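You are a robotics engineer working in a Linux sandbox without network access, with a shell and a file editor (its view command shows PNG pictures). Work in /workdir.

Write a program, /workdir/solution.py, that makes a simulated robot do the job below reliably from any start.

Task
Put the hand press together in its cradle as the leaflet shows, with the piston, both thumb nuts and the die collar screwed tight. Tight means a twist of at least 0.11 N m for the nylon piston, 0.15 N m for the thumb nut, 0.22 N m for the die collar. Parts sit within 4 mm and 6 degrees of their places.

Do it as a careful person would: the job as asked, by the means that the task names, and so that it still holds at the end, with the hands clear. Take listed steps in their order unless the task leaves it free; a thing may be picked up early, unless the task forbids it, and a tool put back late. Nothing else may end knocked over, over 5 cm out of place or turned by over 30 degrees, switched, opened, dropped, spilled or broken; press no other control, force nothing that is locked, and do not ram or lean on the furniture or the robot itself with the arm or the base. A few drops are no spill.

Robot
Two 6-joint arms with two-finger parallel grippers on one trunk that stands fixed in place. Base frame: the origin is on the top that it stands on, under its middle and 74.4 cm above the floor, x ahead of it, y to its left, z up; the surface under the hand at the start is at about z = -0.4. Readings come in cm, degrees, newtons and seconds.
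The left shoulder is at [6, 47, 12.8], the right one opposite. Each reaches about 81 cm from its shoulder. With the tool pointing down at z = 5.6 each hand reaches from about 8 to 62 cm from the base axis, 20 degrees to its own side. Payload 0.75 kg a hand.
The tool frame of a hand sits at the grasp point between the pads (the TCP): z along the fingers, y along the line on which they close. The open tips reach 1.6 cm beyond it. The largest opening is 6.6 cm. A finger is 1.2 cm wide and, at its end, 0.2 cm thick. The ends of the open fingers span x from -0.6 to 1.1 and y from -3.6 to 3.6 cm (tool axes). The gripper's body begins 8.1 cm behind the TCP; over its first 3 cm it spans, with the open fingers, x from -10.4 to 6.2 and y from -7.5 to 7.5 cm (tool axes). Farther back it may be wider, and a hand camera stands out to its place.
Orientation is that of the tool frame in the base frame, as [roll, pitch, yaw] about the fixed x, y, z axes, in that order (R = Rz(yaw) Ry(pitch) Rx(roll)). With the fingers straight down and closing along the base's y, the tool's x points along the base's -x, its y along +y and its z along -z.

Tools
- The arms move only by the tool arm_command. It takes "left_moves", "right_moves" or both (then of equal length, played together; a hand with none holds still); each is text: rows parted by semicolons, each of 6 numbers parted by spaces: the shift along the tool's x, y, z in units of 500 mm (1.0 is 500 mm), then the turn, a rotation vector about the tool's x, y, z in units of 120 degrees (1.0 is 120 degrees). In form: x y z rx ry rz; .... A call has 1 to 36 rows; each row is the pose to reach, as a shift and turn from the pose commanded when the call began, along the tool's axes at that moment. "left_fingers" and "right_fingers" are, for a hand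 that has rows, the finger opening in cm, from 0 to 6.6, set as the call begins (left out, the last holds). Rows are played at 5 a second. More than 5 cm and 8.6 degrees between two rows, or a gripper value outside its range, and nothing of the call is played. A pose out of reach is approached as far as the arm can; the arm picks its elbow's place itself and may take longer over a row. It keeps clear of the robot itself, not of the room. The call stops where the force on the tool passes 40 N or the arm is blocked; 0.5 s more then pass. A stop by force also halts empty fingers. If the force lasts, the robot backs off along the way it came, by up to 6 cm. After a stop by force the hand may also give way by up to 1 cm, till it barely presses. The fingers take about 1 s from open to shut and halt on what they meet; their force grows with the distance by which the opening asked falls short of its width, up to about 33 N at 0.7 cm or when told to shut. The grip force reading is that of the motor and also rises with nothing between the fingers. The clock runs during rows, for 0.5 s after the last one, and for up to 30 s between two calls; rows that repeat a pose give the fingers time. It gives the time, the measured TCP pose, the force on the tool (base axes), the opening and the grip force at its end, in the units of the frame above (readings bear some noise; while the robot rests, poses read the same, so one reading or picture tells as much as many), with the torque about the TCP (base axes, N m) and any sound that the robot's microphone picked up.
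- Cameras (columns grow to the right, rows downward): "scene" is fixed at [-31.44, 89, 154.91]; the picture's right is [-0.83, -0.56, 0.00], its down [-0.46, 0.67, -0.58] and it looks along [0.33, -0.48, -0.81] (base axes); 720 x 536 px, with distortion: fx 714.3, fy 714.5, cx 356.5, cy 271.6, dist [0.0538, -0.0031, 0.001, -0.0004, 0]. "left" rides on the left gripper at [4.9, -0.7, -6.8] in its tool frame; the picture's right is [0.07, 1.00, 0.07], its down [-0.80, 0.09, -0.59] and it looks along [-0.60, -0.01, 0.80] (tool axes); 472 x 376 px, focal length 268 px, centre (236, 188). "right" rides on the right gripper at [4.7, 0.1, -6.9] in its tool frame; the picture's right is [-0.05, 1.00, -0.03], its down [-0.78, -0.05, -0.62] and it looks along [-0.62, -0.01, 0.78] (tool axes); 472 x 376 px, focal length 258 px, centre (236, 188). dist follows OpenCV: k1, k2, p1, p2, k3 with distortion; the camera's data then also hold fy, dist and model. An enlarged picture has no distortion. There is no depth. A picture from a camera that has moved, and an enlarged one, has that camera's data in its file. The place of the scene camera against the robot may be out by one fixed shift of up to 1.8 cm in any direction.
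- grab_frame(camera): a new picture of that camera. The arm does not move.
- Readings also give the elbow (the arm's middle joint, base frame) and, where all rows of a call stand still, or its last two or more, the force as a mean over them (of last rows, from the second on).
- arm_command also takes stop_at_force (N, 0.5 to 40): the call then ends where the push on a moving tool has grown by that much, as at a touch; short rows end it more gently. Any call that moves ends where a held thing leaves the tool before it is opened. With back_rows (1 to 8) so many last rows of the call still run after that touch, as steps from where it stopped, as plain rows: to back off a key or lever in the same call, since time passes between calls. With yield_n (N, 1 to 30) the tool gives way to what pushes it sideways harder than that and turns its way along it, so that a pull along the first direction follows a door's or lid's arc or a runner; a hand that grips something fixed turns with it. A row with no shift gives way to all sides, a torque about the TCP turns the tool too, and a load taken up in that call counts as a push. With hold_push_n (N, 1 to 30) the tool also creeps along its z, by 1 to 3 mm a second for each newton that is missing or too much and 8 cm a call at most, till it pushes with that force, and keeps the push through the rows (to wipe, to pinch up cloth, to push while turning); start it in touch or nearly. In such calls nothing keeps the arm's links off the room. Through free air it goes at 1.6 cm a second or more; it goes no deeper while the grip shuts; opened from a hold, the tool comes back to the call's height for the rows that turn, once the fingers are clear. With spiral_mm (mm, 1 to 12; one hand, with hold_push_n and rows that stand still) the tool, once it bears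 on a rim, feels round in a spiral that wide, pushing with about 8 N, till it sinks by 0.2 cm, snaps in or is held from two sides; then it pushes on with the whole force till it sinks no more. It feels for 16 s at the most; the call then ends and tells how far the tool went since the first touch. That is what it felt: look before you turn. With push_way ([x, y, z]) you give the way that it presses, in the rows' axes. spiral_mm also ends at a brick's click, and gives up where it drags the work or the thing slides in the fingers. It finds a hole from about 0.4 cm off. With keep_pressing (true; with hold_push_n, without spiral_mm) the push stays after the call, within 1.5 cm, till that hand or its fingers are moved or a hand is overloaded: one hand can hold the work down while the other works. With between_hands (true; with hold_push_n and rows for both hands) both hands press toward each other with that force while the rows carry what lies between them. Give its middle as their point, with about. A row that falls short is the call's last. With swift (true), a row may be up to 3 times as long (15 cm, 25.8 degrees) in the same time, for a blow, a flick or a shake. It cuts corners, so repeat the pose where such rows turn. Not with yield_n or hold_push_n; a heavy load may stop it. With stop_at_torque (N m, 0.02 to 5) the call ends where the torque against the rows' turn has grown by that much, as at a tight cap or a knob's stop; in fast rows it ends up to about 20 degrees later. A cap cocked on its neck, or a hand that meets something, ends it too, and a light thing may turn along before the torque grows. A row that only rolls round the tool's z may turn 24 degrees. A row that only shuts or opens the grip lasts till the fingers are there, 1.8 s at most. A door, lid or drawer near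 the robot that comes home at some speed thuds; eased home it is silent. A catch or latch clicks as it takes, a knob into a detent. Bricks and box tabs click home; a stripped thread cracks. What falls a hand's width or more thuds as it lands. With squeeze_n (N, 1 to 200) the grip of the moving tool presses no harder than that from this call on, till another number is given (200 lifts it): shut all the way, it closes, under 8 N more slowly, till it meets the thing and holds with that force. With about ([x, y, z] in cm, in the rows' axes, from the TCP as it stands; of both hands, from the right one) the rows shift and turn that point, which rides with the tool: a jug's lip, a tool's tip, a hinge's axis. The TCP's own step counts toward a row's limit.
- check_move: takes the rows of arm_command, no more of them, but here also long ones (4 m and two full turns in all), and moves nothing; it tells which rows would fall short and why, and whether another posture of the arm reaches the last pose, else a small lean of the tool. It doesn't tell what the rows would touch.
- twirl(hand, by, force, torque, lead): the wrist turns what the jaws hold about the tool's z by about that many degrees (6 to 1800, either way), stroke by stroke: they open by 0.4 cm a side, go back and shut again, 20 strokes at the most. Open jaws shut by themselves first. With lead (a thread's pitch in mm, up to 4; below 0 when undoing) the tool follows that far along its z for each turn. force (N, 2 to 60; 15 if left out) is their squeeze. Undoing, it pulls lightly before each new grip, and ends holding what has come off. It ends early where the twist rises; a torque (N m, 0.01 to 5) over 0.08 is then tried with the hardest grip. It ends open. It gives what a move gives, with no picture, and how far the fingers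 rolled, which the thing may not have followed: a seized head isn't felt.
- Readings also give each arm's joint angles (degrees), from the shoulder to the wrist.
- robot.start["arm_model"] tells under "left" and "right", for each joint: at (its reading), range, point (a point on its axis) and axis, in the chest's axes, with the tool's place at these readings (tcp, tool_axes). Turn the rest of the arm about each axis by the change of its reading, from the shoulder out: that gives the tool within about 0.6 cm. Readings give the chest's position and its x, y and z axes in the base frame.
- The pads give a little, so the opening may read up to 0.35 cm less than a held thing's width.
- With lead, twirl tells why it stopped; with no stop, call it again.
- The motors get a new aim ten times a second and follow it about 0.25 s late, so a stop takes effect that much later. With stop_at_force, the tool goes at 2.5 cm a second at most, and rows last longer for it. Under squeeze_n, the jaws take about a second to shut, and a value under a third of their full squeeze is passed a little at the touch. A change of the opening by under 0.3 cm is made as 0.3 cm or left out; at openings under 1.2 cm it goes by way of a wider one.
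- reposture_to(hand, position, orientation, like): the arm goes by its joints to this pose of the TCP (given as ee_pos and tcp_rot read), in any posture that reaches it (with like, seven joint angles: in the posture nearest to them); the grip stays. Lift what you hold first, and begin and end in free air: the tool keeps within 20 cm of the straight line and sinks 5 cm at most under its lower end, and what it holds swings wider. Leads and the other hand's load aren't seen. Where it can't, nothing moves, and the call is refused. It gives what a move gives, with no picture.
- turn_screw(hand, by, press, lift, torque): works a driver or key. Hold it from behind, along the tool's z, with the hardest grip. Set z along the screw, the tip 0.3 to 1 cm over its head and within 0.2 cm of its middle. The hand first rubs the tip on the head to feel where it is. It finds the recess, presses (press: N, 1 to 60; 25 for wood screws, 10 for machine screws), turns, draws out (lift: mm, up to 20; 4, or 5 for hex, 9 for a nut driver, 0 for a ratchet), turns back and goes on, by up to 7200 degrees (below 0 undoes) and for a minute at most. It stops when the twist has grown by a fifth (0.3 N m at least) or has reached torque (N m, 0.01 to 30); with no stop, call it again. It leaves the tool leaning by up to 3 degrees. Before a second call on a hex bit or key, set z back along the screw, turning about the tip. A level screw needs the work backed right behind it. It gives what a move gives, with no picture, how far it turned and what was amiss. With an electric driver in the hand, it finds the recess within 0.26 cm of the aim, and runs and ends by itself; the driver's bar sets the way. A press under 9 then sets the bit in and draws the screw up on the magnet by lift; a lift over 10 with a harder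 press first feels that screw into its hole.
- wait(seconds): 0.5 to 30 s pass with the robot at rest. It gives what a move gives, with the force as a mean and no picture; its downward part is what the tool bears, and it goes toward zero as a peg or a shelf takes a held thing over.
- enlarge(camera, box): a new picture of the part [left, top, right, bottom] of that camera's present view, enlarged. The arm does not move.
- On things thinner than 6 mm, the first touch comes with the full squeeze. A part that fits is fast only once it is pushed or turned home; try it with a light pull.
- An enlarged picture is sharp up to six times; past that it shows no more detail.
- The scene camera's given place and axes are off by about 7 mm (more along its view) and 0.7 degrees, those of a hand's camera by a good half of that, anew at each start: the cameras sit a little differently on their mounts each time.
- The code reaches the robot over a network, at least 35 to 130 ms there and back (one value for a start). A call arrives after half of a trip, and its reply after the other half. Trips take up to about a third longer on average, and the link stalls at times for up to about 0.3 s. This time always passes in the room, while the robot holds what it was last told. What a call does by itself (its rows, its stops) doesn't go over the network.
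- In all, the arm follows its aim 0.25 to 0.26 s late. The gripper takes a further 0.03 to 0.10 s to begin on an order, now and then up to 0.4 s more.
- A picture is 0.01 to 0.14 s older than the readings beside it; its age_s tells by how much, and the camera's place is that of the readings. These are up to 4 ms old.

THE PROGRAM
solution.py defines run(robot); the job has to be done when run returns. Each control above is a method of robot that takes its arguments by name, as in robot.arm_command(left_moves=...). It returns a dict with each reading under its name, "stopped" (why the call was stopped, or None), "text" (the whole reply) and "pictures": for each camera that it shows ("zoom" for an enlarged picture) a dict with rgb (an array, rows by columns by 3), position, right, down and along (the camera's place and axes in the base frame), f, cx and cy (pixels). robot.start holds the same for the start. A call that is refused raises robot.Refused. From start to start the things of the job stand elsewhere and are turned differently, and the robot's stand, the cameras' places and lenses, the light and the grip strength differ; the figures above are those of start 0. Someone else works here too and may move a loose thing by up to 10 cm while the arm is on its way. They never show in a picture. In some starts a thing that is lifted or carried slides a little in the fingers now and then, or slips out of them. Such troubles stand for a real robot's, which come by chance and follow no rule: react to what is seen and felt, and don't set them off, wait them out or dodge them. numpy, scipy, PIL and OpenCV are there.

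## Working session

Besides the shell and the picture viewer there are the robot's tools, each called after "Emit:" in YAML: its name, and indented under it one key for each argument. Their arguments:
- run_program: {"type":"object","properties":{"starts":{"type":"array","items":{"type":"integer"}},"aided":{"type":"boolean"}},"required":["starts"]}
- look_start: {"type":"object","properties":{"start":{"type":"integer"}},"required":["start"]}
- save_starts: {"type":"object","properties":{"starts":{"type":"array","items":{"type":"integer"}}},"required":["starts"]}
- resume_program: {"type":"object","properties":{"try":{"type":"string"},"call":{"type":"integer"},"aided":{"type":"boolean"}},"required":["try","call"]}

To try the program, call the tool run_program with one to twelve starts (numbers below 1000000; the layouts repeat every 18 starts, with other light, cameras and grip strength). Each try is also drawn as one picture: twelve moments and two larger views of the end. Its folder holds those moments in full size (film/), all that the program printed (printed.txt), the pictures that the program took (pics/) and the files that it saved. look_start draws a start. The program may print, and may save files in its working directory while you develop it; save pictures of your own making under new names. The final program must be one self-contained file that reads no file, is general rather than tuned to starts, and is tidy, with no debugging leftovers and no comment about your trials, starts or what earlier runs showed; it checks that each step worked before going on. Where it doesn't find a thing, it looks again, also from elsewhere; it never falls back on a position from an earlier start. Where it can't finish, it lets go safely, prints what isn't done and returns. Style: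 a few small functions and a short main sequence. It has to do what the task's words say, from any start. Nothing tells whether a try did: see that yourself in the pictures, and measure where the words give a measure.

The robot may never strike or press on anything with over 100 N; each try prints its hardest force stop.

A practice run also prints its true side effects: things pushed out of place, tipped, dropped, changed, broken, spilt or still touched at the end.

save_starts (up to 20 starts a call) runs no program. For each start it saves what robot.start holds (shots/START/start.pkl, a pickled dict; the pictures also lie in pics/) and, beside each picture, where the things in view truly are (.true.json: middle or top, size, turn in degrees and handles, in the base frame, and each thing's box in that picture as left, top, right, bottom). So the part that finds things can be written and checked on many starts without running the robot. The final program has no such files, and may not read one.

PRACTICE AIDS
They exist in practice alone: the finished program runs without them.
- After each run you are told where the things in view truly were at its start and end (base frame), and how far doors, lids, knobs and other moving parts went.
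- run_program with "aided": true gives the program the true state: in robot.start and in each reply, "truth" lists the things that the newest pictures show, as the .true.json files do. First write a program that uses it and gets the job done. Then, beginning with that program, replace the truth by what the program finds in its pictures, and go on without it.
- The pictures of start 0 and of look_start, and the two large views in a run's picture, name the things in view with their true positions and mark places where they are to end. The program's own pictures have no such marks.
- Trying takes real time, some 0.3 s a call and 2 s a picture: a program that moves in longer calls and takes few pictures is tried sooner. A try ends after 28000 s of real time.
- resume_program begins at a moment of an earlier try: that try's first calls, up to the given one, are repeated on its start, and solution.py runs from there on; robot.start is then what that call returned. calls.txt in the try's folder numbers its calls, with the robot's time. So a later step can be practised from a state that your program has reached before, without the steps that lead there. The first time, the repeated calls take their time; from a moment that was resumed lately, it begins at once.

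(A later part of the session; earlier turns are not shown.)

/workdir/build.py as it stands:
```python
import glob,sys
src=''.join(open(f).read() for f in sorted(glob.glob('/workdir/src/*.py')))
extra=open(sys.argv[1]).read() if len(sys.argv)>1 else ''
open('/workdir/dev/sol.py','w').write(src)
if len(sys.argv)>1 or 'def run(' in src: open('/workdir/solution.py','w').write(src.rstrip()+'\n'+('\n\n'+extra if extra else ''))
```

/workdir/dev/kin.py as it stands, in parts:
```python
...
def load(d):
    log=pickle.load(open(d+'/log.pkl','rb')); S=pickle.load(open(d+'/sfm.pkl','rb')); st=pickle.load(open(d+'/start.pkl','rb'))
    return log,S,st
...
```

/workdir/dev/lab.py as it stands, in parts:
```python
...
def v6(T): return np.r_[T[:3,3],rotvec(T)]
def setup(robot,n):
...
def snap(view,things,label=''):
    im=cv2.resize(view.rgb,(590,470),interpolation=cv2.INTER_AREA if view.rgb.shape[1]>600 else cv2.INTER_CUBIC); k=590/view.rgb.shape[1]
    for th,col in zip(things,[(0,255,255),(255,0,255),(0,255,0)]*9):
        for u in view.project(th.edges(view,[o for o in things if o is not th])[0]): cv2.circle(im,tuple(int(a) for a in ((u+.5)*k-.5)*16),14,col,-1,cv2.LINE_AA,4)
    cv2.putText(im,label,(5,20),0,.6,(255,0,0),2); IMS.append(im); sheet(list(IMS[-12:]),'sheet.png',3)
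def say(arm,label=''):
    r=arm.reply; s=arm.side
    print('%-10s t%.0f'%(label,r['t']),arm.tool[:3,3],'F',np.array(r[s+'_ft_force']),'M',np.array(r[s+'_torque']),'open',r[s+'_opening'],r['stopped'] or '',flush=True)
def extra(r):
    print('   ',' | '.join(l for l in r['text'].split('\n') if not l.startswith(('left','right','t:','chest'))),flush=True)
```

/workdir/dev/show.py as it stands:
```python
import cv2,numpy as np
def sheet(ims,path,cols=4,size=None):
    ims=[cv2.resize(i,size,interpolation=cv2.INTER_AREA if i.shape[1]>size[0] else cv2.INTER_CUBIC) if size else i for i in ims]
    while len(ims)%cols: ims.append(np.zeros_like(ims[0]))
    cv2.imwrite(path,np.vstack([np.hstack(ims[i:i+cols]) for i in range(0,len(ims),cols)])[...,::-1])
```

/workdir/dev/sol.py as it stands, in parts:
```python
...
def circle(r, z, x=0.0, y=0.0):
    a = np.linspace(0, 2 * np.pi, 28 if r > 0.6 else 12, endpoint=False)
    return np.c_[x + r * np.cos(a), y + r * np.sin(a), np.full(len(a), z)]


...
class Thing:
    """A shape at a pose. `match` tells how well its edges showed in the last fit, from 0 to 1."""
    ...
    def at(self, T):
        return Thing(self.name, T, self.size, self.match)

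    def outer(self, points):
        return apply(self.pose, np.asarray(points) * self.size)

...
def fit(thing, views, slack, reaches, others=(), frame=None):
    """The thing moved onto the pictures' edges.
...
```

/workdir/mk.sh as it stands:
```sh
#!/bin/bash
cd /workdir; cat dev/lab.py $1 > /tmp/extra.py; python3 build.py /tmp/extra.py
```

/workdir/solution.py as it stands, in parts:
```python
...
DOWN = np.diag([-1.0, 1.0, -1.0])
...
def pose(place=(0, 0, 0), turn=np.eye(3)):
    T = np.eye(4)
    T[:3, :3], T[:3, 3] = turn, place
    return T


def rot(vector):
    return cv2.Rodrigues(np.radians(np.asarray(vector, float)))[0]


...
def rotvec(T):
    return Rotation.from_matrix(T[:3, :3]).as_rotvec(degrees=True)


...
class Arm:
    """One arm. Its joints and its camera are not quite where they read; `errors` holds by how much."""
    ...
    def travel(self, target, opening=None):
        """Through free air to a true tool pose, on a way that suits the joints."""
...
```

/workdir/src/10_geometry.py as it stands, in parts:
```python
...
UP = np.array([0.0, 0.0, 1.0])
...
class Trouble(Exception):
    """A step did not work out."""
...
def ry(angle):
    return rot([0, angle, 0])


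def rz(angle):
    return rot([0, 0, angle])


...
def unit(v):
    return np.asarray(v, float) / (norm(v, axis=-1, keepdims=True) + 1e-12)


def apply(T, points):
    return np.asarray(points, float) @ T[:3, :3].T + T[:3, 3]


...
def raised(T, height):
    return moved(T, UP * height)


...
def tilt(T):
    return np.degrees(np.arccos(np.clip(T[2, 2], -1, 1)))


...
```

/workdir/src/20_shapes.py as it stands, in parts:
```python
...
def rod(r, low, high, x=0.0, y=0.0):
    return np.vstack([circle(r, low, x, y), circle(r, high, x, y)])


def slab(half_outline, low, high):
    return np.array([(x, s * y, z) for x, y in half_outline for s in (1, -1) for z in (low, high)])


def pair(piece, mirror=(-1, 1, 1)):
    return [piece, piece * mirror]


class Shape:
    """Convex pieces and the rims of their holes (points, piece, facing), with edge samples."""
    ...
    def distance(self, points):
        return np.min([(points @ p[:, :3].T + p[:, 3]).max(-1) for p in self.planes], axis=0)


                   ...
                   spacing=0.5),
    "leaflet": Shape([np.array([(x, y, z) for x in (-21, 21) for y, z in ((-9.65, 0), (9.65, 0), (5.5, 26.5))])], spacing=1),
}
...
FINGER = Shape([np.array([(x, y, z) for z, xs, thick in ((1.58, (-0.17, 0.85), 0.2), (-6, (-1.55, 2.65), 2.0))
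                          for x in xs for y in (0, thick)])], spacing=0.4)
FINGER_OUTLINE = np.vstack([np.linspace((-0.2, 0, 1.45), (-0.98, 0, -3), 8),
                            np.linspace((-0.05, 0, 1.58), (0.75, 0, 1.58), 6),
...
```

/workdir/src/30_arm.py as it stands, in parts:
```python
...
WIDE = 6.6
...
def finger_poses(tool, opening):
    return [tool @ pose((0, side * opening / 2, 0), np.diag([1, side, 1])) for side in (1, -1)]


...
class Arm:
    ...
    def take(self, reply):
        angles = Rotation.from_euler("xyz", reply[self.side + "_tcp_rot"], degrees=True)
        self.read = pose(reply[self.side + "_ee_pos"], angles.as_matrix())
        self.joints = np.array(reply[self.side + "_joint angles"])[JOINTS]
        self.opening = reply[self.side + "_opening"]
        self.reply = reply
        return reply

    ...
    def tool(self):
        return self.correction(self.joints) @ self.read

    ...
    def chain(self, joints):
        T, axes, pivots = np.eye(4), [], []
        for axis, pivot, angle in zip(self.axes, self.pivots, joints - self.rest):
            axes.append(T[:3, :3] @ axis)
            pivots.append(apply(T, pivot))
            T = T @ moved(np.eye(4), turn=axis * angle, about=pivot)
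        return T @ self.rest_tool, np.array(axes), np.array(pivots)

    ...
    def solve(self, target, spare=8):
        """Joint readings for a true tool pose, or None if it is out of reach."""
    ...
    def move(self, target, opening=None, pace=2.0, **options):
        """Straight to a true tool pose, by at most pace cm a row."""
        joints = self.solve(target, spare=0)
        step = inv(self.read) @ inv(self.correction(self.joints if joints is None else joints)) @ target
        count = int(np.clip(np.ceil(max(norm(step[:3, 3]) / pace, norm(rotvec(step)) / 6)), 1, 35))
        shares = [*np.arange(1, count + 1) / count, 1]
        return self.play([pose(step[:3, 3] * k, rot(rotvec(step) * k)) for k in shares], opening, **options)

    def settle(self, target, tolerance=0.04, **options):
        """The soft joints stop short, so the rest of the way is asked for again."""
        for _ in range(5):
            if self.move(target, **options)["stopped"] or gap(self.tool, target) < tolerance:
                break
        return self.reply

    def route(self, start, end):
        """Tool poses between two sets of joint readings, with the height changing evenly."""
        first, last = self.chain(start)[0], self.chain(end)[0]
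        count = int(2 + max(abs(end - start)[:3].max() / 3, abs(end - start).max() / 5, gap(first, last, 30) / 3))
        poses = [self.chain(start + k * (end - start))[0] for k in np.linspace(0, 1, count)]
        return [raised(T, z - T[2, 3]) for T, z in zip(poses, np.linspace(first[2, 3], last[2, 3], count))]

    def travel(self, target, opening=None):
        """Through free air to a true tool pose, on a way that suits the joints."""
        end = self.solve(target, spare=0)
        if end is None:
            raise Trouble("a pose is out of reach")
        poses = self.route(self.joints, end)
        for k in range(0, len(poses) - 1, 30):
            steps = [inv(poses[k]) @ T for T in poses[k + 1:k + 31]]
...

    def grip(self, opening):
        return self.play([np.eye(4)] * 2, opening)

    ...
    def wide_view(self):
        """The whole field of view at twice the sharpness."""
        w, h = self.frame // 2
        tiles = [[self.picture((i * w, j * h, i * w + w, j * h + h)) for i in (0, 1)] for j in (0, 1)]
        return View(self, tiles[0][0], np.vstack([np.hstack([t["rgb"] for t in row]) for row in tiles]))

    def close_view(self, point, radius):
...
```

View /tmp/o.png

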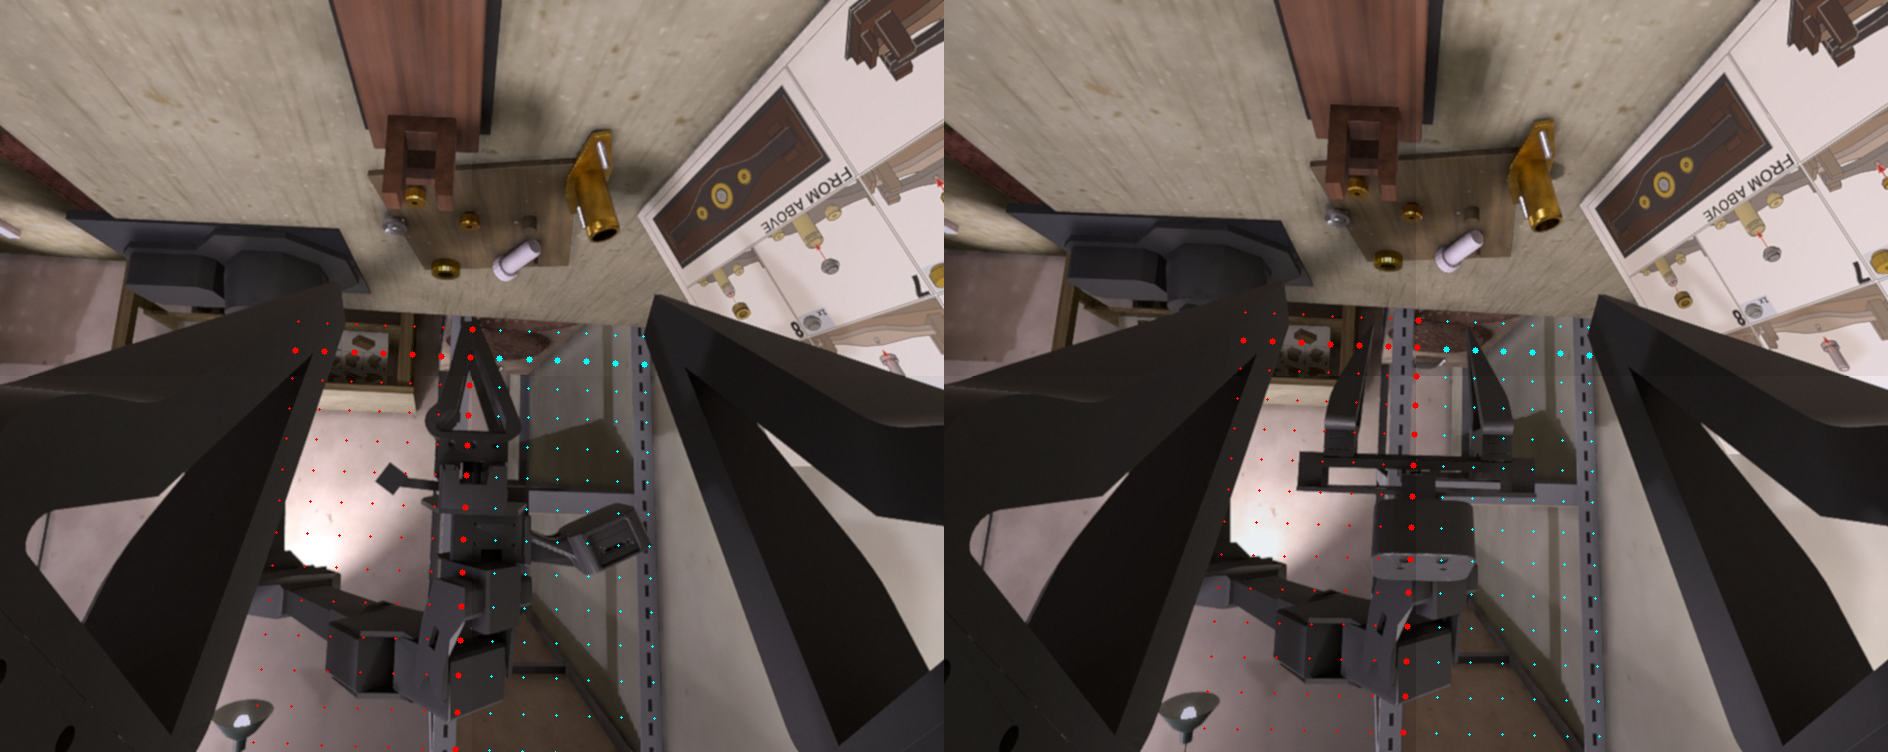

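```bash
cd /workdir
cat > exp/e2.py <<'E'
def run(robot):
    R=Arm(robot,'right'); rng=np.random.default_rng(1); log=[]; cmd=[R.read.copy()]
    play=R.play
    def logged(steps,opening=None,**o):
        r=play(steps,opening,**o); cmd[0]=cmd[0]@steps[-1]
        log.append((cmd[0].copy(),R.read.copy(),R.joints.copy(),np.r_[r['right_ft_force'],r['right_torque']],len(steps))); return r
    R.play=logged
    for p in ([28,-5,20],[30,-35,10]):
        R.travel(pose(p,DOWN)); base=cmd[0].copy()
        for k in range(70):
            a=(.5,.15)[k>35]
            T=base@pose(rng.normal(0,.7,3),rot(rng.normal(0,1.5,3)))
            d=inv(cmd[0])@T; d=pose(d[:3,3]*a,rot(rotvec(d)*a))
            R.play([d,d])
        for n in (2,5,10,30): R.play([np.eye(4)]*n)
    pickle.dump((robot.start,log),open('log.pkl','wb'))
E
./mk.sh exp/e2.py
```

```text
(no output)
```

Emit:
run_program:
  starts: [108,109]

```text
start 108: the program ran to its end; ended at 178 s after 150 calls; force stops 0; side effects: none; picture: runs/010_start108/film.png
truly, at the start (base frame, cm): pale press bar middle [28.2, 40.1, 3.0], turned 90.0 degrees; brass barrel middle [44.0, -22.4, 3.2], turned -86.0 degrees; dark press bar middle [37.1, 38.8, 2.3], turned -90.0 degrees; steel die middle [24.0, -32.3, 1.1], turned -36.0 degrees; nylon piston middle [38.6, -38.0, 1.7], turned 60.0 degrees; thumb nut middle [32.4, -30.2, 1.1], turned 130.0 degrees; thumb nut middle [26.9, -25.8, 1.1], turned -135.0 degrees; die collar middle [29.5, -43.7, 1.2], turned -104.0 degrees; press cradle middle [28.6, -1.7, 4.1], turned -90.0 degrees; ribbed bar board middle [32.0, 39.4, 0.7], turned -97.0 degrees; brass parts board middle [34.2, -33.4, 0.7], turned -80.0 degrees; hand press leaflet middle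 [62.0, -9.2, 12.9], turned -95.0 degrees
truly, at the end (base frame, cm): pale press bar middle [28.2, 40.1, 3.0], turned 90.0 degrees; brass barrel middle [44.0, -22.4, 3.2], turned -86.0 degrees; dark press bar middle [37.1, 38.8, 2.3], turned -90.0 degrees; steel die middle [24.0, -32.3, 1.1], turned -36.0 degrees; nylon piston middle [38.6, -38.0, 1.7], turned 60.0 degrees; thumb nut middle [32.4, -30.2, 1.1], turned 130.0 degrees; thumb nut middle [26.9, -25.8, 1.1], turned -135.0 degrees; die collar middle [29.5, -43.7, 1.2], turned -104.0 degrees; brass parts board middle [34.2, -33.4, 0.7], turned -80.0 degrees; ribbed bar board middle [32.0, 39.4, 0.7], turned -97.0 degrees; press cradle middle [28.6, -1.7, 4.1], turned -90.0 degrees; hand press leaflet middle [62.0, -9.2, 12.9], turned -95.0 degrees

start 109: the program ran to its end; ended at 172 s after 150 calls; force stops 0; side effects: none; picture: runs/010_start109/film.png
truly, at the start (base frame, cm): pale press bar middle [30.8, 41.9, 3.0], turned 75.0 degrees; brass barrel middle [37.7, -17.8, 4.1], turned 38.0 degrees; dark press bar middle [40.7, 35.6, 2.4], turned 77.0 degrees; steel die middle [25.2, -34.8, 1.5], turned 40.0 degrees; nylon piston middle [31.3, -35.2, 2.2], turned -142.0 degrees; thumb nut middle [20.8, -24.5, 1.5], turned 76.0 degrees; thumb nut middle [19.1, -34.0, 1.5], turned 139.0 degrees; die collar middle [38.8, -35.4, 1.4], turned 57.0 degrees; ribbed bar board middle [36.4, 39.1, 0.8], turned -116.0 degrees; press cradle middle [26.0, 4.4, 4.8], turned -98.0 degrees; brass parts board middle [28.4, -28.3, 1.1], turned -98.0 degrees; hand press leaflet middle [59.5, 3.4, 13.1], turned -101.0 degrees
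truly, at the end (base frame, cm): pale press bar middle [30.8, 41.9, 3.0], turned 75.0 degrees; brass barrel middle [37.7, -17.8, 4.1], turned 38.0 degrees; dark press bar middle [40.7, 35.6, 2.4], turned 77.0 degrees; steel die middle [25.2, -34.8, 1.5], turned 40.0 degrees; nylon piston middle [31.3, -35.2, 2.2], turned -142.0 degrees; thumb nut middle [20.8, -24.5, 1.5], turned 76.0 degrees; thumb nut middle [19.1, -34.0, 1.5], turned 139.0 degrees; die collar middle [38.8, -35.4, 1.4], turned 57.0 degrees; brass parts board middle [28.4, -28.3, 1.1], turned -98.0 degrees; ribbed bar board middle [36.4, 39.1, 0.8], turned -116.0 degrees; press cradle middle [26.0, 4.4, 4.8], turned -98.0 degrees; hand press leaflet middle [59.5, 3.4, 13.1], turned -101.0 degrees
```

```bash
cd /workdir/dev; cat > t_fric.py <<'E'
from data import *
import matplotlib; matplotlib.use('Agg'); import matplotlib.pyplot as plt
fig,ax=plt.subplots(4,6,figsize=(20,12))
for r,n in enumerate((108,109)):
    st,log=pickle.load(open(f'/workdir/runs/010_start{n}/log.pkl','rb')); A=Arm(types.SimpleNamespace(start=st),'right')
    E=[];Q=[];TQ=[]
    for cmd,read,q,F,k in log:
        T,axes,piv=A.chain(q); J=np.r_[np.radians(np.cross(axes,T[:3,3]-piv)).T,axes.T]
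        E.append(np.linalg.solve(J,np.r_[cmd[:3,3]-read[:3,3],rotvec(cmd@inv(read))]))
        Q.append(q+np.linalg.solve(J,np.r_[read[:3,3]-T[:3,3],rotvec(read@inv(T))]))
        TQ.append(np.r_[np.cross(axes,T[:3,3]-piv).T/100,axes.T].T@F)
    E=np.array(E);Q=np.array(Q);TQ=np.array(TQ); dQ=np.diff(Q,axis=0,prepend=Q[:1]); ok=abs(dQ).max(1)<4
    for j in range(6):
        ax[2*r,j].scatter(dQ[ok,j],E[ok,j],c=np.arange(len(E))[ok],s=12); ax[2*r,j].set_title(f'{n} j{j} err vs dq'); ax[2*r,j].grid()
        ax[2*r+1,j].scatter(E[ok,j],TQ[ok,j],c=np.arange(len(E))[ok],s=12); ax[2*r+1,j].grid(); ax[2*r+1,j].set_title('torque vs err')
    print(np.array([l[1][:3,3] for l in log[-5:]]))
plt.tight_layout(); plt.savefig('/tmp/o.png',dpi=85)
E
python3 t_fric.py
```

```text
Traceback (most recent call last):
  File "/workdir/dev/t_fric.py", line 2, in <module>
    import matplotlib; matplotlib.use('Agg'); import matplotlib.pyplot as plt
    ^^^^^^^^^^^^^^^^^
ModuleNotFoundError: No module named 'matplotlib'
```

View /tmp/o.png

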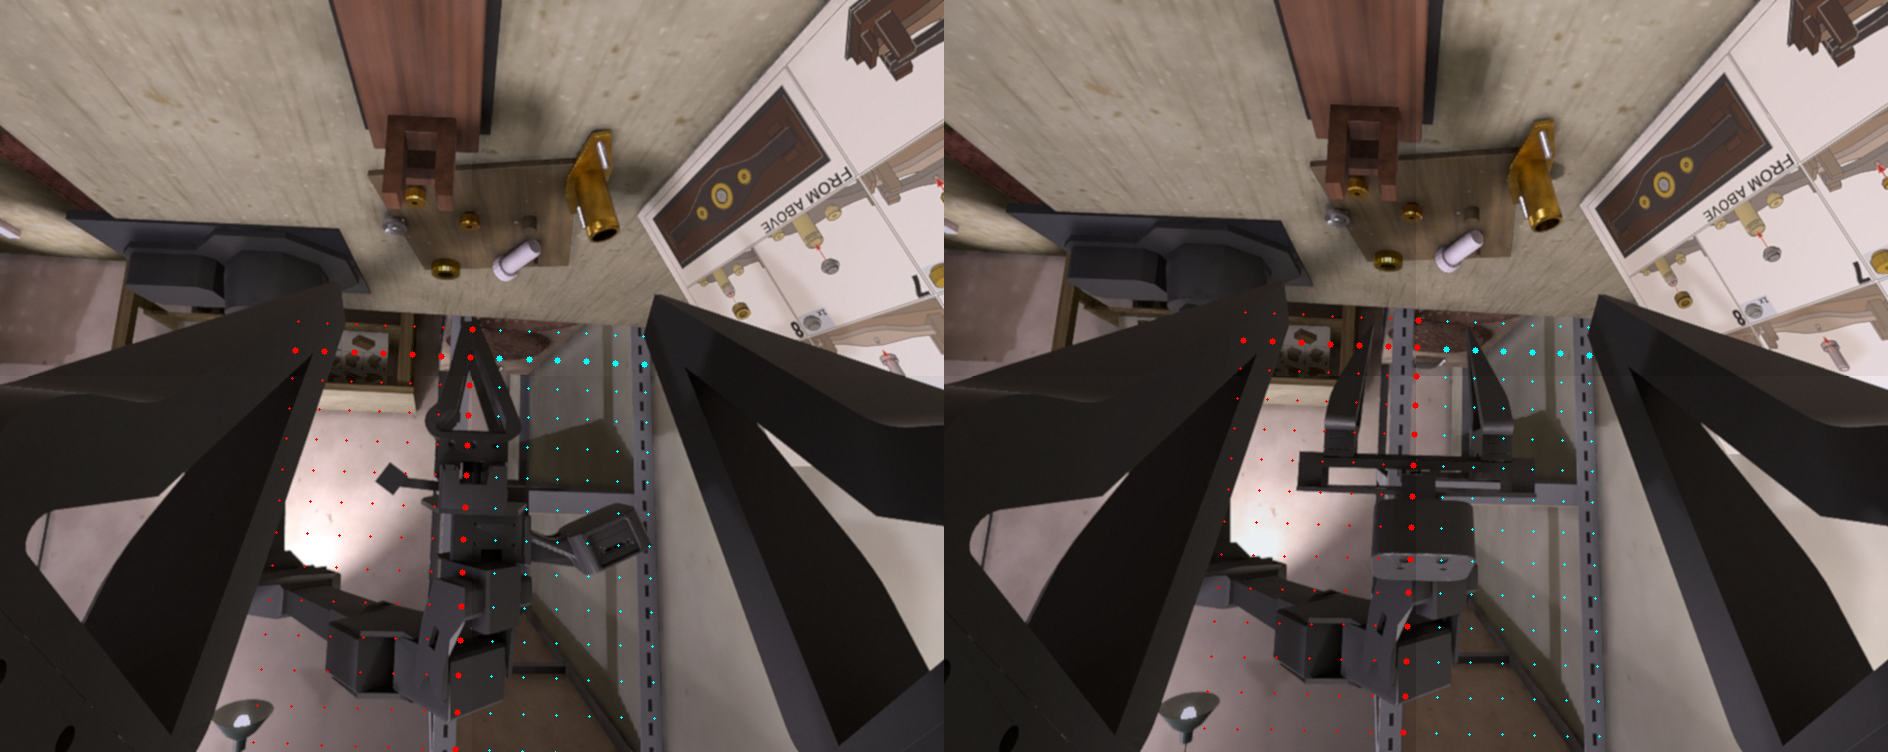

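```bash
cd /workdir/dev; cat >> show.py <<'E'
def plot(x,y,title='',c=None,size=(300,240)):
    im=np.full((size[1],size[0],3),255,np.uint8); x=np.array(x,float); y=np.array(y,float)
    x0,x1,y0,y1=x.min(),x.max()+1e-9,y.min(),y.max()+1e-9
    f=lambda a,b:(int(10+(a-x0)/(x1-x0)*(size[0]-20)),int(size[1]-10-(b-y0)/(y1-y0)*(size[1]-45)))
    cv2.line(im,f(x0,0),f(x1,0),(200,200,200)); cv2.line(im,f(0,y0),f(0,y1),(200,200,200))
    for k,(a,b) in enumerate(zip(x,y)): cv2.circle(im,f(a,b),2,(0,0,255) if c is None or c[k] else (255,0,0),-1)
    cv2.putText(im,title,(3,12),0,.42,(0,0,0)); cv2.putText(im,'x %.2f..%.2f y %.2f..%.2f'%(x0,x1,y0,y1),(3,27),0,.42,(0,0,0)); return im
E
python3 - <<'E'
s=open('t_fric.py').read()
s=s.replace("import matplotlib; matplotlib.use('Agg'); import matplotlib.pyplot as plt\nfig,ax=plt.subplots(4,6,figsize=(20,12))","from show import plot\nims=[]")
a=s.index("    for j in range(6):"); b=s.index("    print(")
s=s[:a]+"    c=(np.arange(len(E))<75)[ok]\n    ims+=[plot(dQ[ok,j],E[ok,j],f'{n} j{j} err vs dq',c) for j in range(6)]+[plot(E[ok,j],TQ[ok,j],'torque vs err',c) for j in range(6)]\n"+s[b:]
s=s.replace("plt.tight_layout(); plt.savefig('/tmp/o.png',dpi=85)","sheet(ims,'/tmp/o.png',6)")
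open('t_fric.py','w').write(s)
E
python3 t_fric.py
```

```text
[[ 30.14 -34.93   9.68]
 [ 30.14 -34.93   9.68]
 [ 30.14 -34.93   9.68]
 [ 30.14 -34.93   9.68]
 [ 30.14 -34.93   9.68]]
[[ 29.9  -34.89   9.61]
 [ 29.9  -34.89   9.61]
 [ 29.9  -34.89   9.61]
 [ 29.9  -34.89   9.61]
 [ 29.9  -34.89   9.61]]
```

View /tmp/o.png

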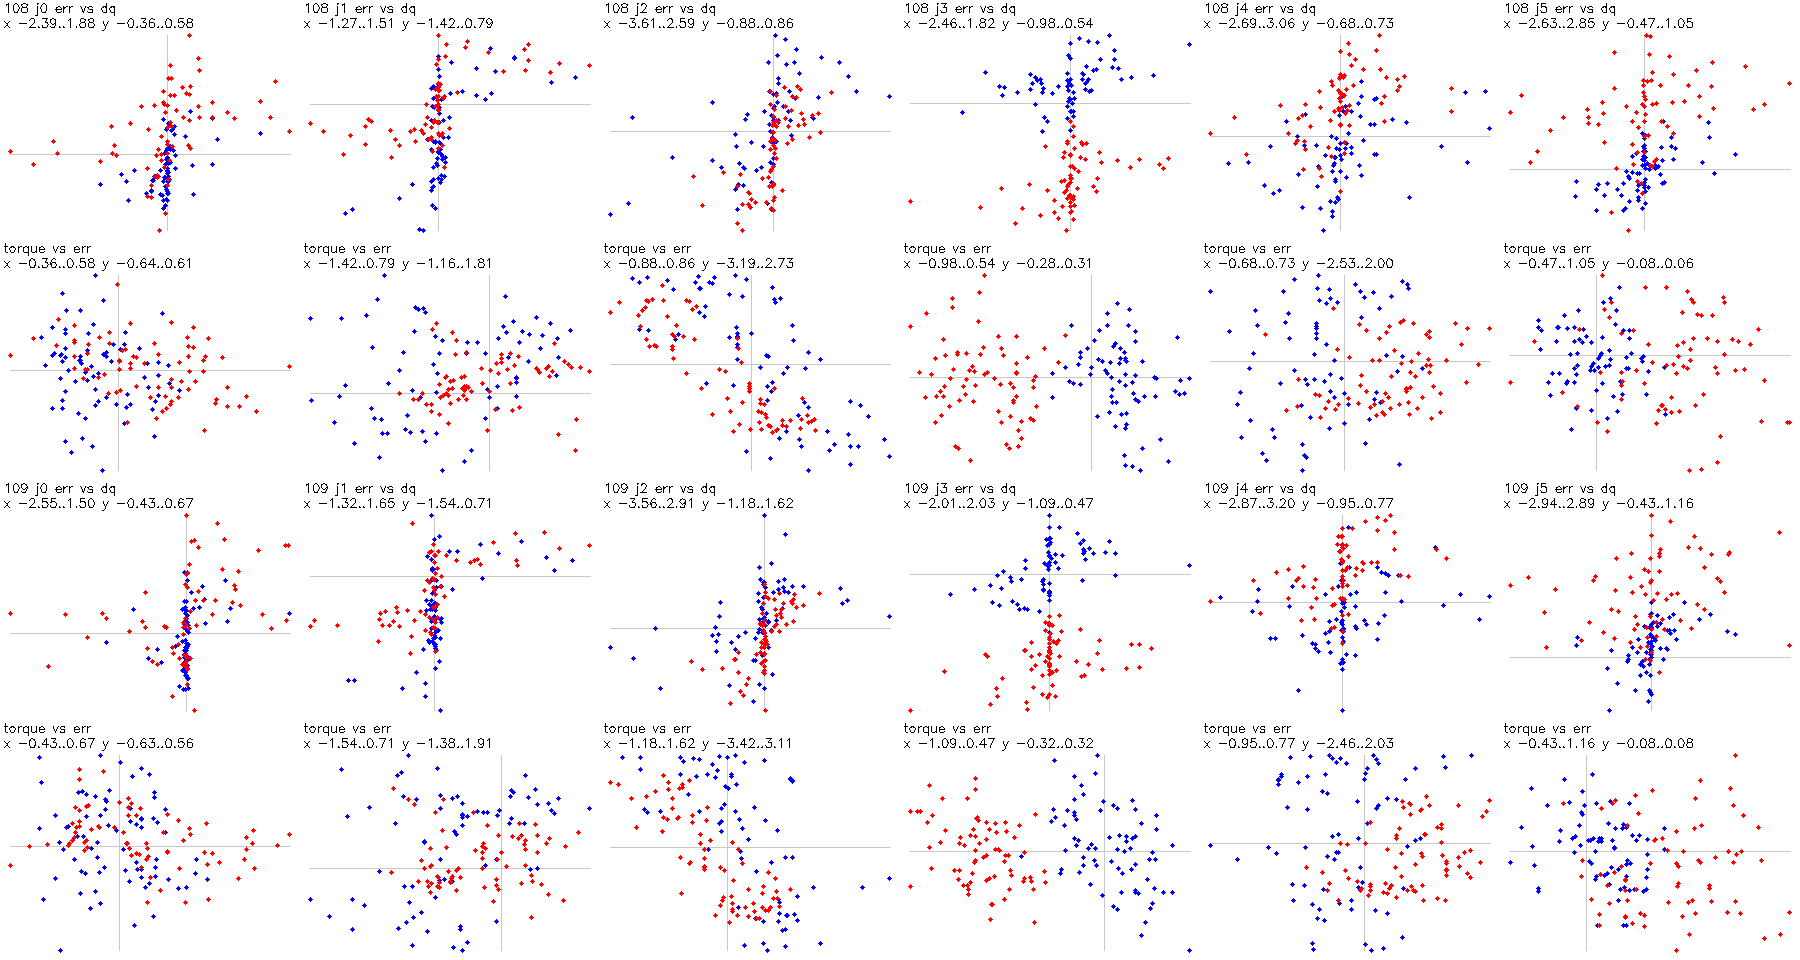

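```bash
cd /workdir/dev; cat > t_fric2.py <<'E'
from data import *
from show import plot
ims=[]
for r,n in enumerate((108,109)):
    st,log=pickle.load(open(f'/workdir/runs/010_start{n}/log.pkl','rb')); A=Arm(types.SimpleNamespace(start=st),'right')
    E=[];Q=[]
    for cmd,read,q,F,k in log:
        T,axes,piv=A.chain(q); J=np.r_[np.radians(np.cross(axes,T[:3,3]-piv)).T,axes.T]
        E.append(np.linalg.solve(J,np.r_[cmd[:3,3]-read[:3,3],rotvec(cmd@inv(read))]))
        Q.append(q+np.linalg.solve(J,np.r_[read[:3,3]-T[:3,3],rotvec(read@inv(T))]))
    E=np.array(E);Q=np.array(Q); dQ=np.diff(Q,axis=0,prepend=Q[:1])
    ims+=[plot(np.arange(len(E)),E[:,j],f'{n} j{j} err vs t',dQ[:,j]>0) for j in range(6)]
    if r==0:
        for k in range(38,62): print(k,'dC',(Q+E)[k]-(Q+E)[k-1],'dQ',dQ[k])
sheet(ims,'/tmp/o.png',6)
E
python3 t_fric2.py
```

```text
38 dC [ 0.02 -0.07  0.04 -0.09 -0.23  0.21] dQ [-0.09 -0.01  0.01  0.18 -0.13  0.22]
39 dC [-0.15  0.11 -0.03 -0.   -0.03 -0.55] dQ [-0.01  0.02 -0.04 -0.05  0.11 -0.41]
40 dC [ 0.15  0.2  -0.55 -0.1   0.44  0.  ] dQ [ 0.    0.05 -0.56  0.05  0.42 -0.  ]
41 dC [-0.25 -0.09  0.26  0.67 -0.31 -0.2 ] dQ [-0.05 -0.05  0.07  0.27 -0.11 -0.14]
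42 dC [-0.08  0.43 -0.69 -0.07  0.3   0.03] dQ [-0.21 -0.05 -0.21  0.19 -0.09 -0.1 ]
43 dC [ 0.06 -0.34  0.74 -0.08 -0.58  0.19] dQ [-0.02  0.1   0.13  0.01 -0.45 -0.01]
44 dC [ 0.23 -0.07 -0.02 -0.36  0.06  0.07] dQ [ 0.06 -0.03  0.23 -0.01  0.02 -0.04]
45 dC [-0.17 -0.16  0.31  0.29 -0.03 -0.24] dQ [ 0.03 -0.06  0.35 -0.05 -0.2   0.03]
46 dC [ 0.15  0.75 -1.63 -0.4   1.44  0.08] dQ [ 0.14  0.01 -1.14 -0.46  1.34  0.09]
47 dC [ 0.04  0.1  -0.4   0.23  0.45  0.09] dQ [-0.04  0.02 -0.37  0.31  0.41 -0.02]
48 dC [-0.02  0.23 -0.4   0.08  0.19 -0.04] dQ [ 0.    0.   -0.05 -0.    0.04 -0.  ]
49 dC [-0.16  0.26 -0.43  0.    0.3   0.15] dQ [ 0.02  0.39 -0.65 -0.05  0.35  0.21]
50 dC [-0.08  0.24 -0.38  0.36  0.35 -0.03] dQ [-0.07  0.53 -0.84  0.35  0.72 -0.05]
51 dC [-0.1  -0.2   0.37  0.13 -0.44 -0.07] dQ [-0.19 -0.04  0.02  0.28 -0.51 -0.16]
52 dC [ 0.26 -0.15  0.46 -0.15 -0.25  0.65] dQ [ 0.02  0.02  0.11  0.   -0.12  0.52]
53 dC [-0.01 -0.33  0.56 -0.24 -0.52 -0.02] dQ [ 0.13  0.01  0.51 -0.41 -0.17 -0.01]
54 dC [-0.06  0.29 -0.38 -0.05 -0.21 -0.13] dQ [ 0.02 -0.06  0.1  -0.04 -0.17  0.02]
55 dC [-0.04 -0.35  0.47 -0.01 -0.24  0.2 ] dQ [-0.02  0.07  0.37  0.06 -0.75  0.39]
56 dC [ 0.03 -0.34  0.74  0.34 -0.61  0.04] dQ [ 0.   -0.06  0.27  0.22 -0.2   0.02]
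57 dC [ 0.26  0.32 -0.89 -0.22  0.53  0.37] dQ [ 0.02  0.04 -0.07 -0.05  0.11  0.02]
58 dC [-0.19  0.13 -0.03  0.    0.06 -0.39] dQ [-0.01 -0.03  0.07  0.04  0.1  -0.01]
59 dC [-0.16  0.01  0.08  0.4  -0.34 -0.03] dQ [-0.01  0.03 -0.07  0.23 -0.18  0.01]
60 dC [ 0.   -0.37  0.85  0.22 -0.59 -0.1 ] dQ [ 0.02  0.04  0.31 -0.04 -0.48  0.02]
61 dC [ 0.15  0.17 -0.36 -0.02  0.25  0.42] dQ [ 0.   -0.    0.02  0.   -0.02  0.  ]
```

View /tmp/o.png

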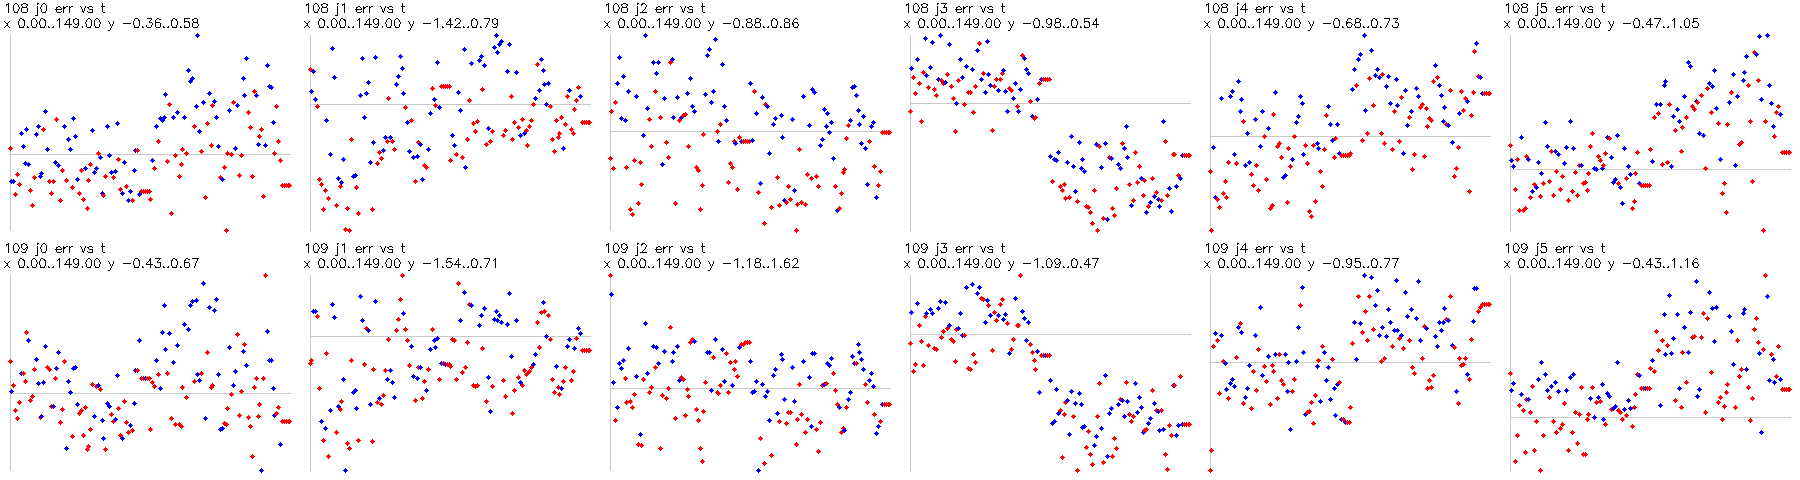

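```bash
cd /workdir
python3 - <<'E'
p='/workdir/src/20_shapes.py'; s=open(p).read()
s=s.replace('''    "leaflet": Shape(''','''    "robot": Shape([rod(6.5, 0, 4), rod(3, 4, 60), *pair(rod(7, 0, 20, 6, 47), (1, -1, 1)),
                    *pair(slab([(-10, 10.5), (16, 10.5)], 0, 1.2) + (0, 47, 0), (1, -1, 1))], spacing=9),
    "leaflet": Shape(''')
s=s.replace('''FINGER_OUTLINE =''','''PALM = np.vstack([Shape([slab([(x0, y), (x1, y)], z0, z1)], spacing=1.5).points for x0, x1, y, z0, z1 in (
    (-2.2, 2.2, 7.5, -9.6, -6.8), (-4, 2.5, 3.3, -22, -9.6), (4.2, 6.2, 1, -9, -6.9), (-11.5, -6, 3.6, -14.3, -9.5))])
FINGER_OUTLINE =''')
open(p,'w').write(s)
E
cat > src/60_planning.py <<'E'
# ---------------------------------------------------------------- planning

# The width between the fingers, the height of the grip on the part, and how far beyond the TCP it lies.
GRIPS = {"pale bar": (2.1, 0.62, 0.6), "dark bar": (2.1, 0.62, 0.7), "piston": (2.18, 5.0, 0.6), "barrel": (2.86, 4.8, 0.3),
         "nut": (2.14, 0.95, 0.9), "die": (2.84, 0.7, 1.15), "collar": (3.84, 0.85, 1.0)}


def hand_points(opening):
    return np.vstack([PALM] + [apply(T, FINGER.points[::2]) for T in finger_poses(np.eye(4), opening)])


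def grasp_on(part, spin, lean=0):
    """A tool pose in the part's frame."""
    _, height, depth = GRIPS[part.name]
    return pose((0, 0, height * part.size), rz(spin) @ ry(lean) @ DOWN) @ pose((-0.35 if lean else -0.1, 0, -depth))


def clearance(points, things, table):
    """The least distance of the points from the bench top and from these things."""
    least = points[:, 2].min() - table
    for thing in things:
        inner = thing.inner(points)
        near = (abs(inner - thing.shape.middle) < np.ptp(thing.shape.corners, axis=0) / 2 + 3).all(1)
        if near.any():
            least = min(least, thing.shape.distance(inner[near]).min() * thing.size)
    return least


E
cat >> dev/lab.py <<'E'
def level(part):
    a=part.pose[:3,2]; y=unit(np.cross(UP,a)+[0,1e-6,0]); return part.at(pose(part.pose[:3,3],np.c_[np.cross(y,a),y,a]))
def go(A,T,top=None,opening=None):
    top=max(A.tool[2,3],T[2,3],top or 0)
    if top-A.tool[2,3]>.5: A.move(raised(A.tool,top-A.tool[2,3]),pace=3)
    A.travel(raised(T,top-T[2,3]),opening); A.move(T,pace=3)
def look(A,part,G,others,label,slack=[.5,.5,.3,5,5,3,.001]):
    vs=[]
    for h in (7,3.5):
        A.move(raised(part.pose@G,h)); vs.append(A.close_view(part.middle,norm(np.ptp(part.shape.corners,axis=0))*.6+.5))
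    p=fit(part,vs,slack,[.5,.3,.2,.1,.07],others); print(label,v6(inv(part.pose)@p.pose),'%.2f'%p.match,'tilt %.1f'%tilt(p.pose)); snap(vs[-1],[p],label); return p
def inhand(A,part,held,label,slack=[.15,.04,.1,.7,4,2,.001]):
    p=part.at(A.tool@held); v=A.close_view(p.middle,norm(np.ptp(part.shape.corners,axis=0))*.55+.3)
    q=fit(p,[v],slack,[.3,.2,.1,.07],frame=pose(A.tool[:3,3],A.tool[:3,:3])); h=inv(A.tool)@q.pose
    print(label,'in hand',h[:3,3],'axis',np.degrees(h[:2,2]),'change',h[:3,3]-held[:3,3],'%.2f'%q.match); snap(v,[q],label); return h
def pick(A,part,G,label):
    w=GRIPS[part.name][0]*part.size
    A.settle(raised(part.pose@G,2),.1,opening=w+1.4); A.settle(part.pose@G,.07); say(A,'at'); A.grip(0); say(A,'shut'); held=inv(A.tool)@part.pose
    A.move(raised(A.tool,5),pace=1.5); return inhand(A,part,held,label)
E
cat > exp/e3.py <<'E'
def run(robot):
    arms,z,things=setup(robot,108); L,R=arms['left'],arms['right']
    th={t.name:t for t in things}; cr,pi=th['cradle'],level(th['piston']); s=cr.size
    c,g=pickle.load(open('/workdir/runs/009_start108/state.pkl','rb')); cr=cr.at(c); bar=th['pale bar'].at(g)
    go(L,pose([24,44,26],DOWN),opening=WIDE)
    others=[t for t in things if t.name not in('piston','pale bar')]+[Thing('robot',pose([0,0,z]),1)]
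    spot=np.array([21,-19,z]); best=[]
    for spin in (0,180):
        for lean in (-75,-65,-55,-45,45,55,65,75):
            G=grasp_on(pi,spin,lean); T=pi.pose@G
            if T[2,2]>0: continue
            c1=clearance(apply(T,hand_points(3.6)),others,z); q=R.solve(T)
            for yaw in range(0,360,30):
                U=pose(spot,rz(yaw))@G; c2=clearance(apply(U,hand_points(3.6)),others,z); q2=R.solve(U)
                if q is not None and q2 is not None and min(c1,c2)>.1: best.append((abs(q[3])+abs(q2[3])+abs(q[5]-q2[5])/3,spin,lean,yaw,c1,c2,q,q2))
    best.sort(key=lambda b:b[0]); print(len(best),best[:3]); _,spin,lean,yaw,*_=best[0]; G=grasp_on(pi,spin,lean)
    go(R,raised(pi.pose@G,7),18,WIDE); pi=level(look(R,pi,G,[],'piston'))
    held=pick(R,pi,G,'piston')
    goal=pose(spot,rz(yaw)); go(R,raised(goal@inv(held),3),16); held=inhand(R,pi,held,'upright')
    R.settle(raised(goal@inv(held),1.2),.1); say(R,'over')
    R.move(raised(goal@inv(held),-.8),pace=.3,stop_at_force=6); say(R,'down'); print(v6(inv(goal)@R.tool@held))
    pi=pi.at(R.tool@held); R.grip(4.5); R.move(raised(R.tool,5))
    pi=pi.at(pose(pi.pose[:3,3])); G=grasp_on(pi,0)
    go(R,raised(pi.pose@G,7),16,WIDE); pi=look(R,pi,G,[],'stands',[.5,.5,.2,1,1,1,.001]); pi=pi.at(pose(pi.pose[:3,3]))
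    held=pick(R,pi,G,'piston')
    for yaw in (-40,40,0):
        goal=pose(bar.outer([0,0,2.5]),rz(yaw)); go(R,raised(goal@inv(held),2.5),18); held=inhand(R,pi,held,'over')
        p=pi.at(R.tool@held); v=R.wide_view(); b=fit(bar,[v],[.3,.3,.15,.2,.2,.5,.001],[.4,.2,.1],[p,cr]); print('bar',v6(inv(bar.pose)@b.pose),b.match); snap(v,[b,p],'bar'); bar=b
    goal=pose(bar.outer([0,0,2.5]),rz(0)); R.settle(raised(goal@inv(held),.6),.04); say(R,'ready'); print(v6(inv(goal)@R.tool@held))
    pickle.dump((cr.pose,bar.pose,held),open('state.pkl','wb'))
    R.move(raised(goal@inv(held),-1.6),pace=.25,stop_at_force=6); say(R,'down'); print(v6(inv(goal)@R.tool@held))
    for k in range(3):
        extra(R.take(robot.twirl(hand='right',by=360,force=15,torque=.16,lead=1.5))); say(R,'twirl'); print(v6(inv(goal)@R.tool@held))
    R.move(raised(R.tool,4),WIDE); v=R.wide_view(); p=fit(pi.at(goal),[v],[.3,.3,1,2,2,1,.001],[1,.6,.4,.2,.1]); snap(v,[p,bar],'end'); print(v6(inv(goal)@p.pose))
E
./mk.sh exp/e3.py
```

```text
(no output)
```

Emit:
resume_program:
  try: "runs/009_start108"
  call: 79

```text
start 108: the program crashed; ended at 87 s after 3 calls; force stops 0; side effects: none; picture: runs/011_start108/film.png
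truly, at the start (base frame, cm): pale press bar middle [28.2, 40.1, 3.0], turned 90.0 degrees; brass barrel middle [44.0, -22.4, 3.2], turned -86.0 degrees; dark press bar middle [37.1, 38.8, 2.3], turned -90.0 degrees; steel die middle [24.0, -32.3, 1.1], turned -36.0 degrees; nylon piston middle [38.6, -38.0, 1.7], turned 60.0 degrees; thumb nut middle [32.4, -30.2, 1.1], turned 130.0 degrees; thumb nut middle [26.9, -25.8, 1.1], turned -135.0 degrees; die collar middle [29.5, -43.7, 1.2], turned -104.0 degrees; press cradle middle [28.6, -1.7, 4.1], turned -90.0 degrees; ribbed bar board middle [32.0, 39.4, 0.7], turned -97.0 degrees; brass parts board middle [34.2, -33.4, 0.7], turned -80.0 degrees; hand press leaflet middle [62.0, -9.2, 12.9], turned -95.0 degrees
truly, at the end (base frame, cm): pale press bar middle [28.6, -1.7, 5.0], turned 90.0 degrees; brass barrel middle [44.0, -22.4, 3.2], turned -86.0 degrees; dark press bar middle [37.1, 38.8, 2.3], turned -90.0 degrees; steel die middle [24.0, -32.3, 1.1], turned -36.0 degrees; nylon piston middle [38.6, -38.0, 1.7], turned 60.0 degrees; thumb nut middle [32.4, -30.2, 1.1], turned 130.0 degrees; thumb nut middle [26.9, -25.8, 1.1], turned -135.0 degrees; die collar middle [29.5, -43.7, 1.2], turned -104.0 degrees; brass parts board middle [34.2, -33.4, 0.7], turned -80.0 degrees; ribbed bar board middle [32.0, 39.4, 0.7], turned -97.0 degrees; press cradle middle [28.6, -1.7, 4.1], turned -90.0 degrees
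17 [(np.float64(93.2054621722028), 180, 45, 180, np.float64(0.26662340722311134), np.float64(0.4569783549110222), array([ 30.86,  38.3 ,  87.68, -23.95,  98.87, 158.08]), array([ 43.69,  24.06, 105.06,  28.11,  86.99,  34.62])), (np.float64(95.84881720815362), 180, 45, 270, np.float64(0.26662340722311134), np.float64(0.7088625285777681), array([ 30.86,  38.3 ,  87.68, -23.95,  98.87, 158.08]), array([ 71.16,  30.81,  92.99, -14.63,  98.93, -13.73])), (np.float64(103.63871820102042), 180, 45, 150, np.float64(0.26662340722311134), np.float64(0.8395676398274117), array([ 30.86,  38.3 ,  87.68, -23.95,  98.87, 158.08]), array([ 37.  ,  15.15, 120.2 ,  42.03,  71.86,  45.1 ]))]
Traceback (most recent call last):
  File "solution.py", line 760, in run
    go(R,raised(pi.pose@G,7),18,WIDE); pi=level(look(R,pi,G,[],'piston'))
    ~~^^^^^^^^^^^^^^^^^^^^^^^^^^^^^^^
  File "solution.py", line 730, in go
    A.travel(raised(T,top-T[2,3]),opening); A.move(T,pace=3)
    ~~~~~~~~^^^^^^^^^^^^^^^^^^^^^^^^^^^^^^
  File "solution.py", line 358, in travel
    raise Trouble("a pose is out of reach")
<run_path>.Trouble: a pose is out of reach
```

```bash
cd /workdir; python3 - <<'E'
p='/workdir/src/30_arm.py'; s=open(p).read()
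a=s.index('    def route(self'); b=s.index('    def grip(self')
s=s[:a]+'''    def route(self, start, end):
        """The tool poses on the way between two sets of joint readings."""
        count = int(2 + max(abs(end - start)[:3].max() / 3, (abs(end - start)[3:].sum() + abs(end - start)[0]) / 7))
        return [self.chain(start + k * (end - start))[0] for k in np.linspace(0, 1, count)]

    def travel(self, joints, opening=None):
        """Through free air to these joint readings."""
        poses = self.route(self.joints, joints)
        for k in range(0, len(poses) - 1, 24):
            steps = [inv(poses[k]) @ T for T in poses[k + 1:k + 25]]
            if self.play(steps + steps[-1:], opening)["stopped"]:
                raise Trouble(f"the {self.side} arm was stopped on its way")

'''+s[b:]
open(p,'w').write(s)
p='/workdir/dev/lab.py'; s=open(p).read()
a=s.index('def go('); b=s.index('def look(')
s=s[:a]+'''def go(A,T,top=None,opening=None):
    def high(T):
        for t in np.arange(top or 0,-1,-2):
            U=raised(T,max(0,t-T[2,3]))
            if A.solve(U) is not None: return U
    a,b=high(A.tool),high(T)
    if a[2,3]-A.tool[2,3]>.5: A.move(a,pace=3)
    A.travel(A.solve(b),opening); A.move(T,pace=3)
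'''+s[b:]
open(p,'w').write(s)
E
./mk.sh exp/e3.py
```

```text
(no output)
```

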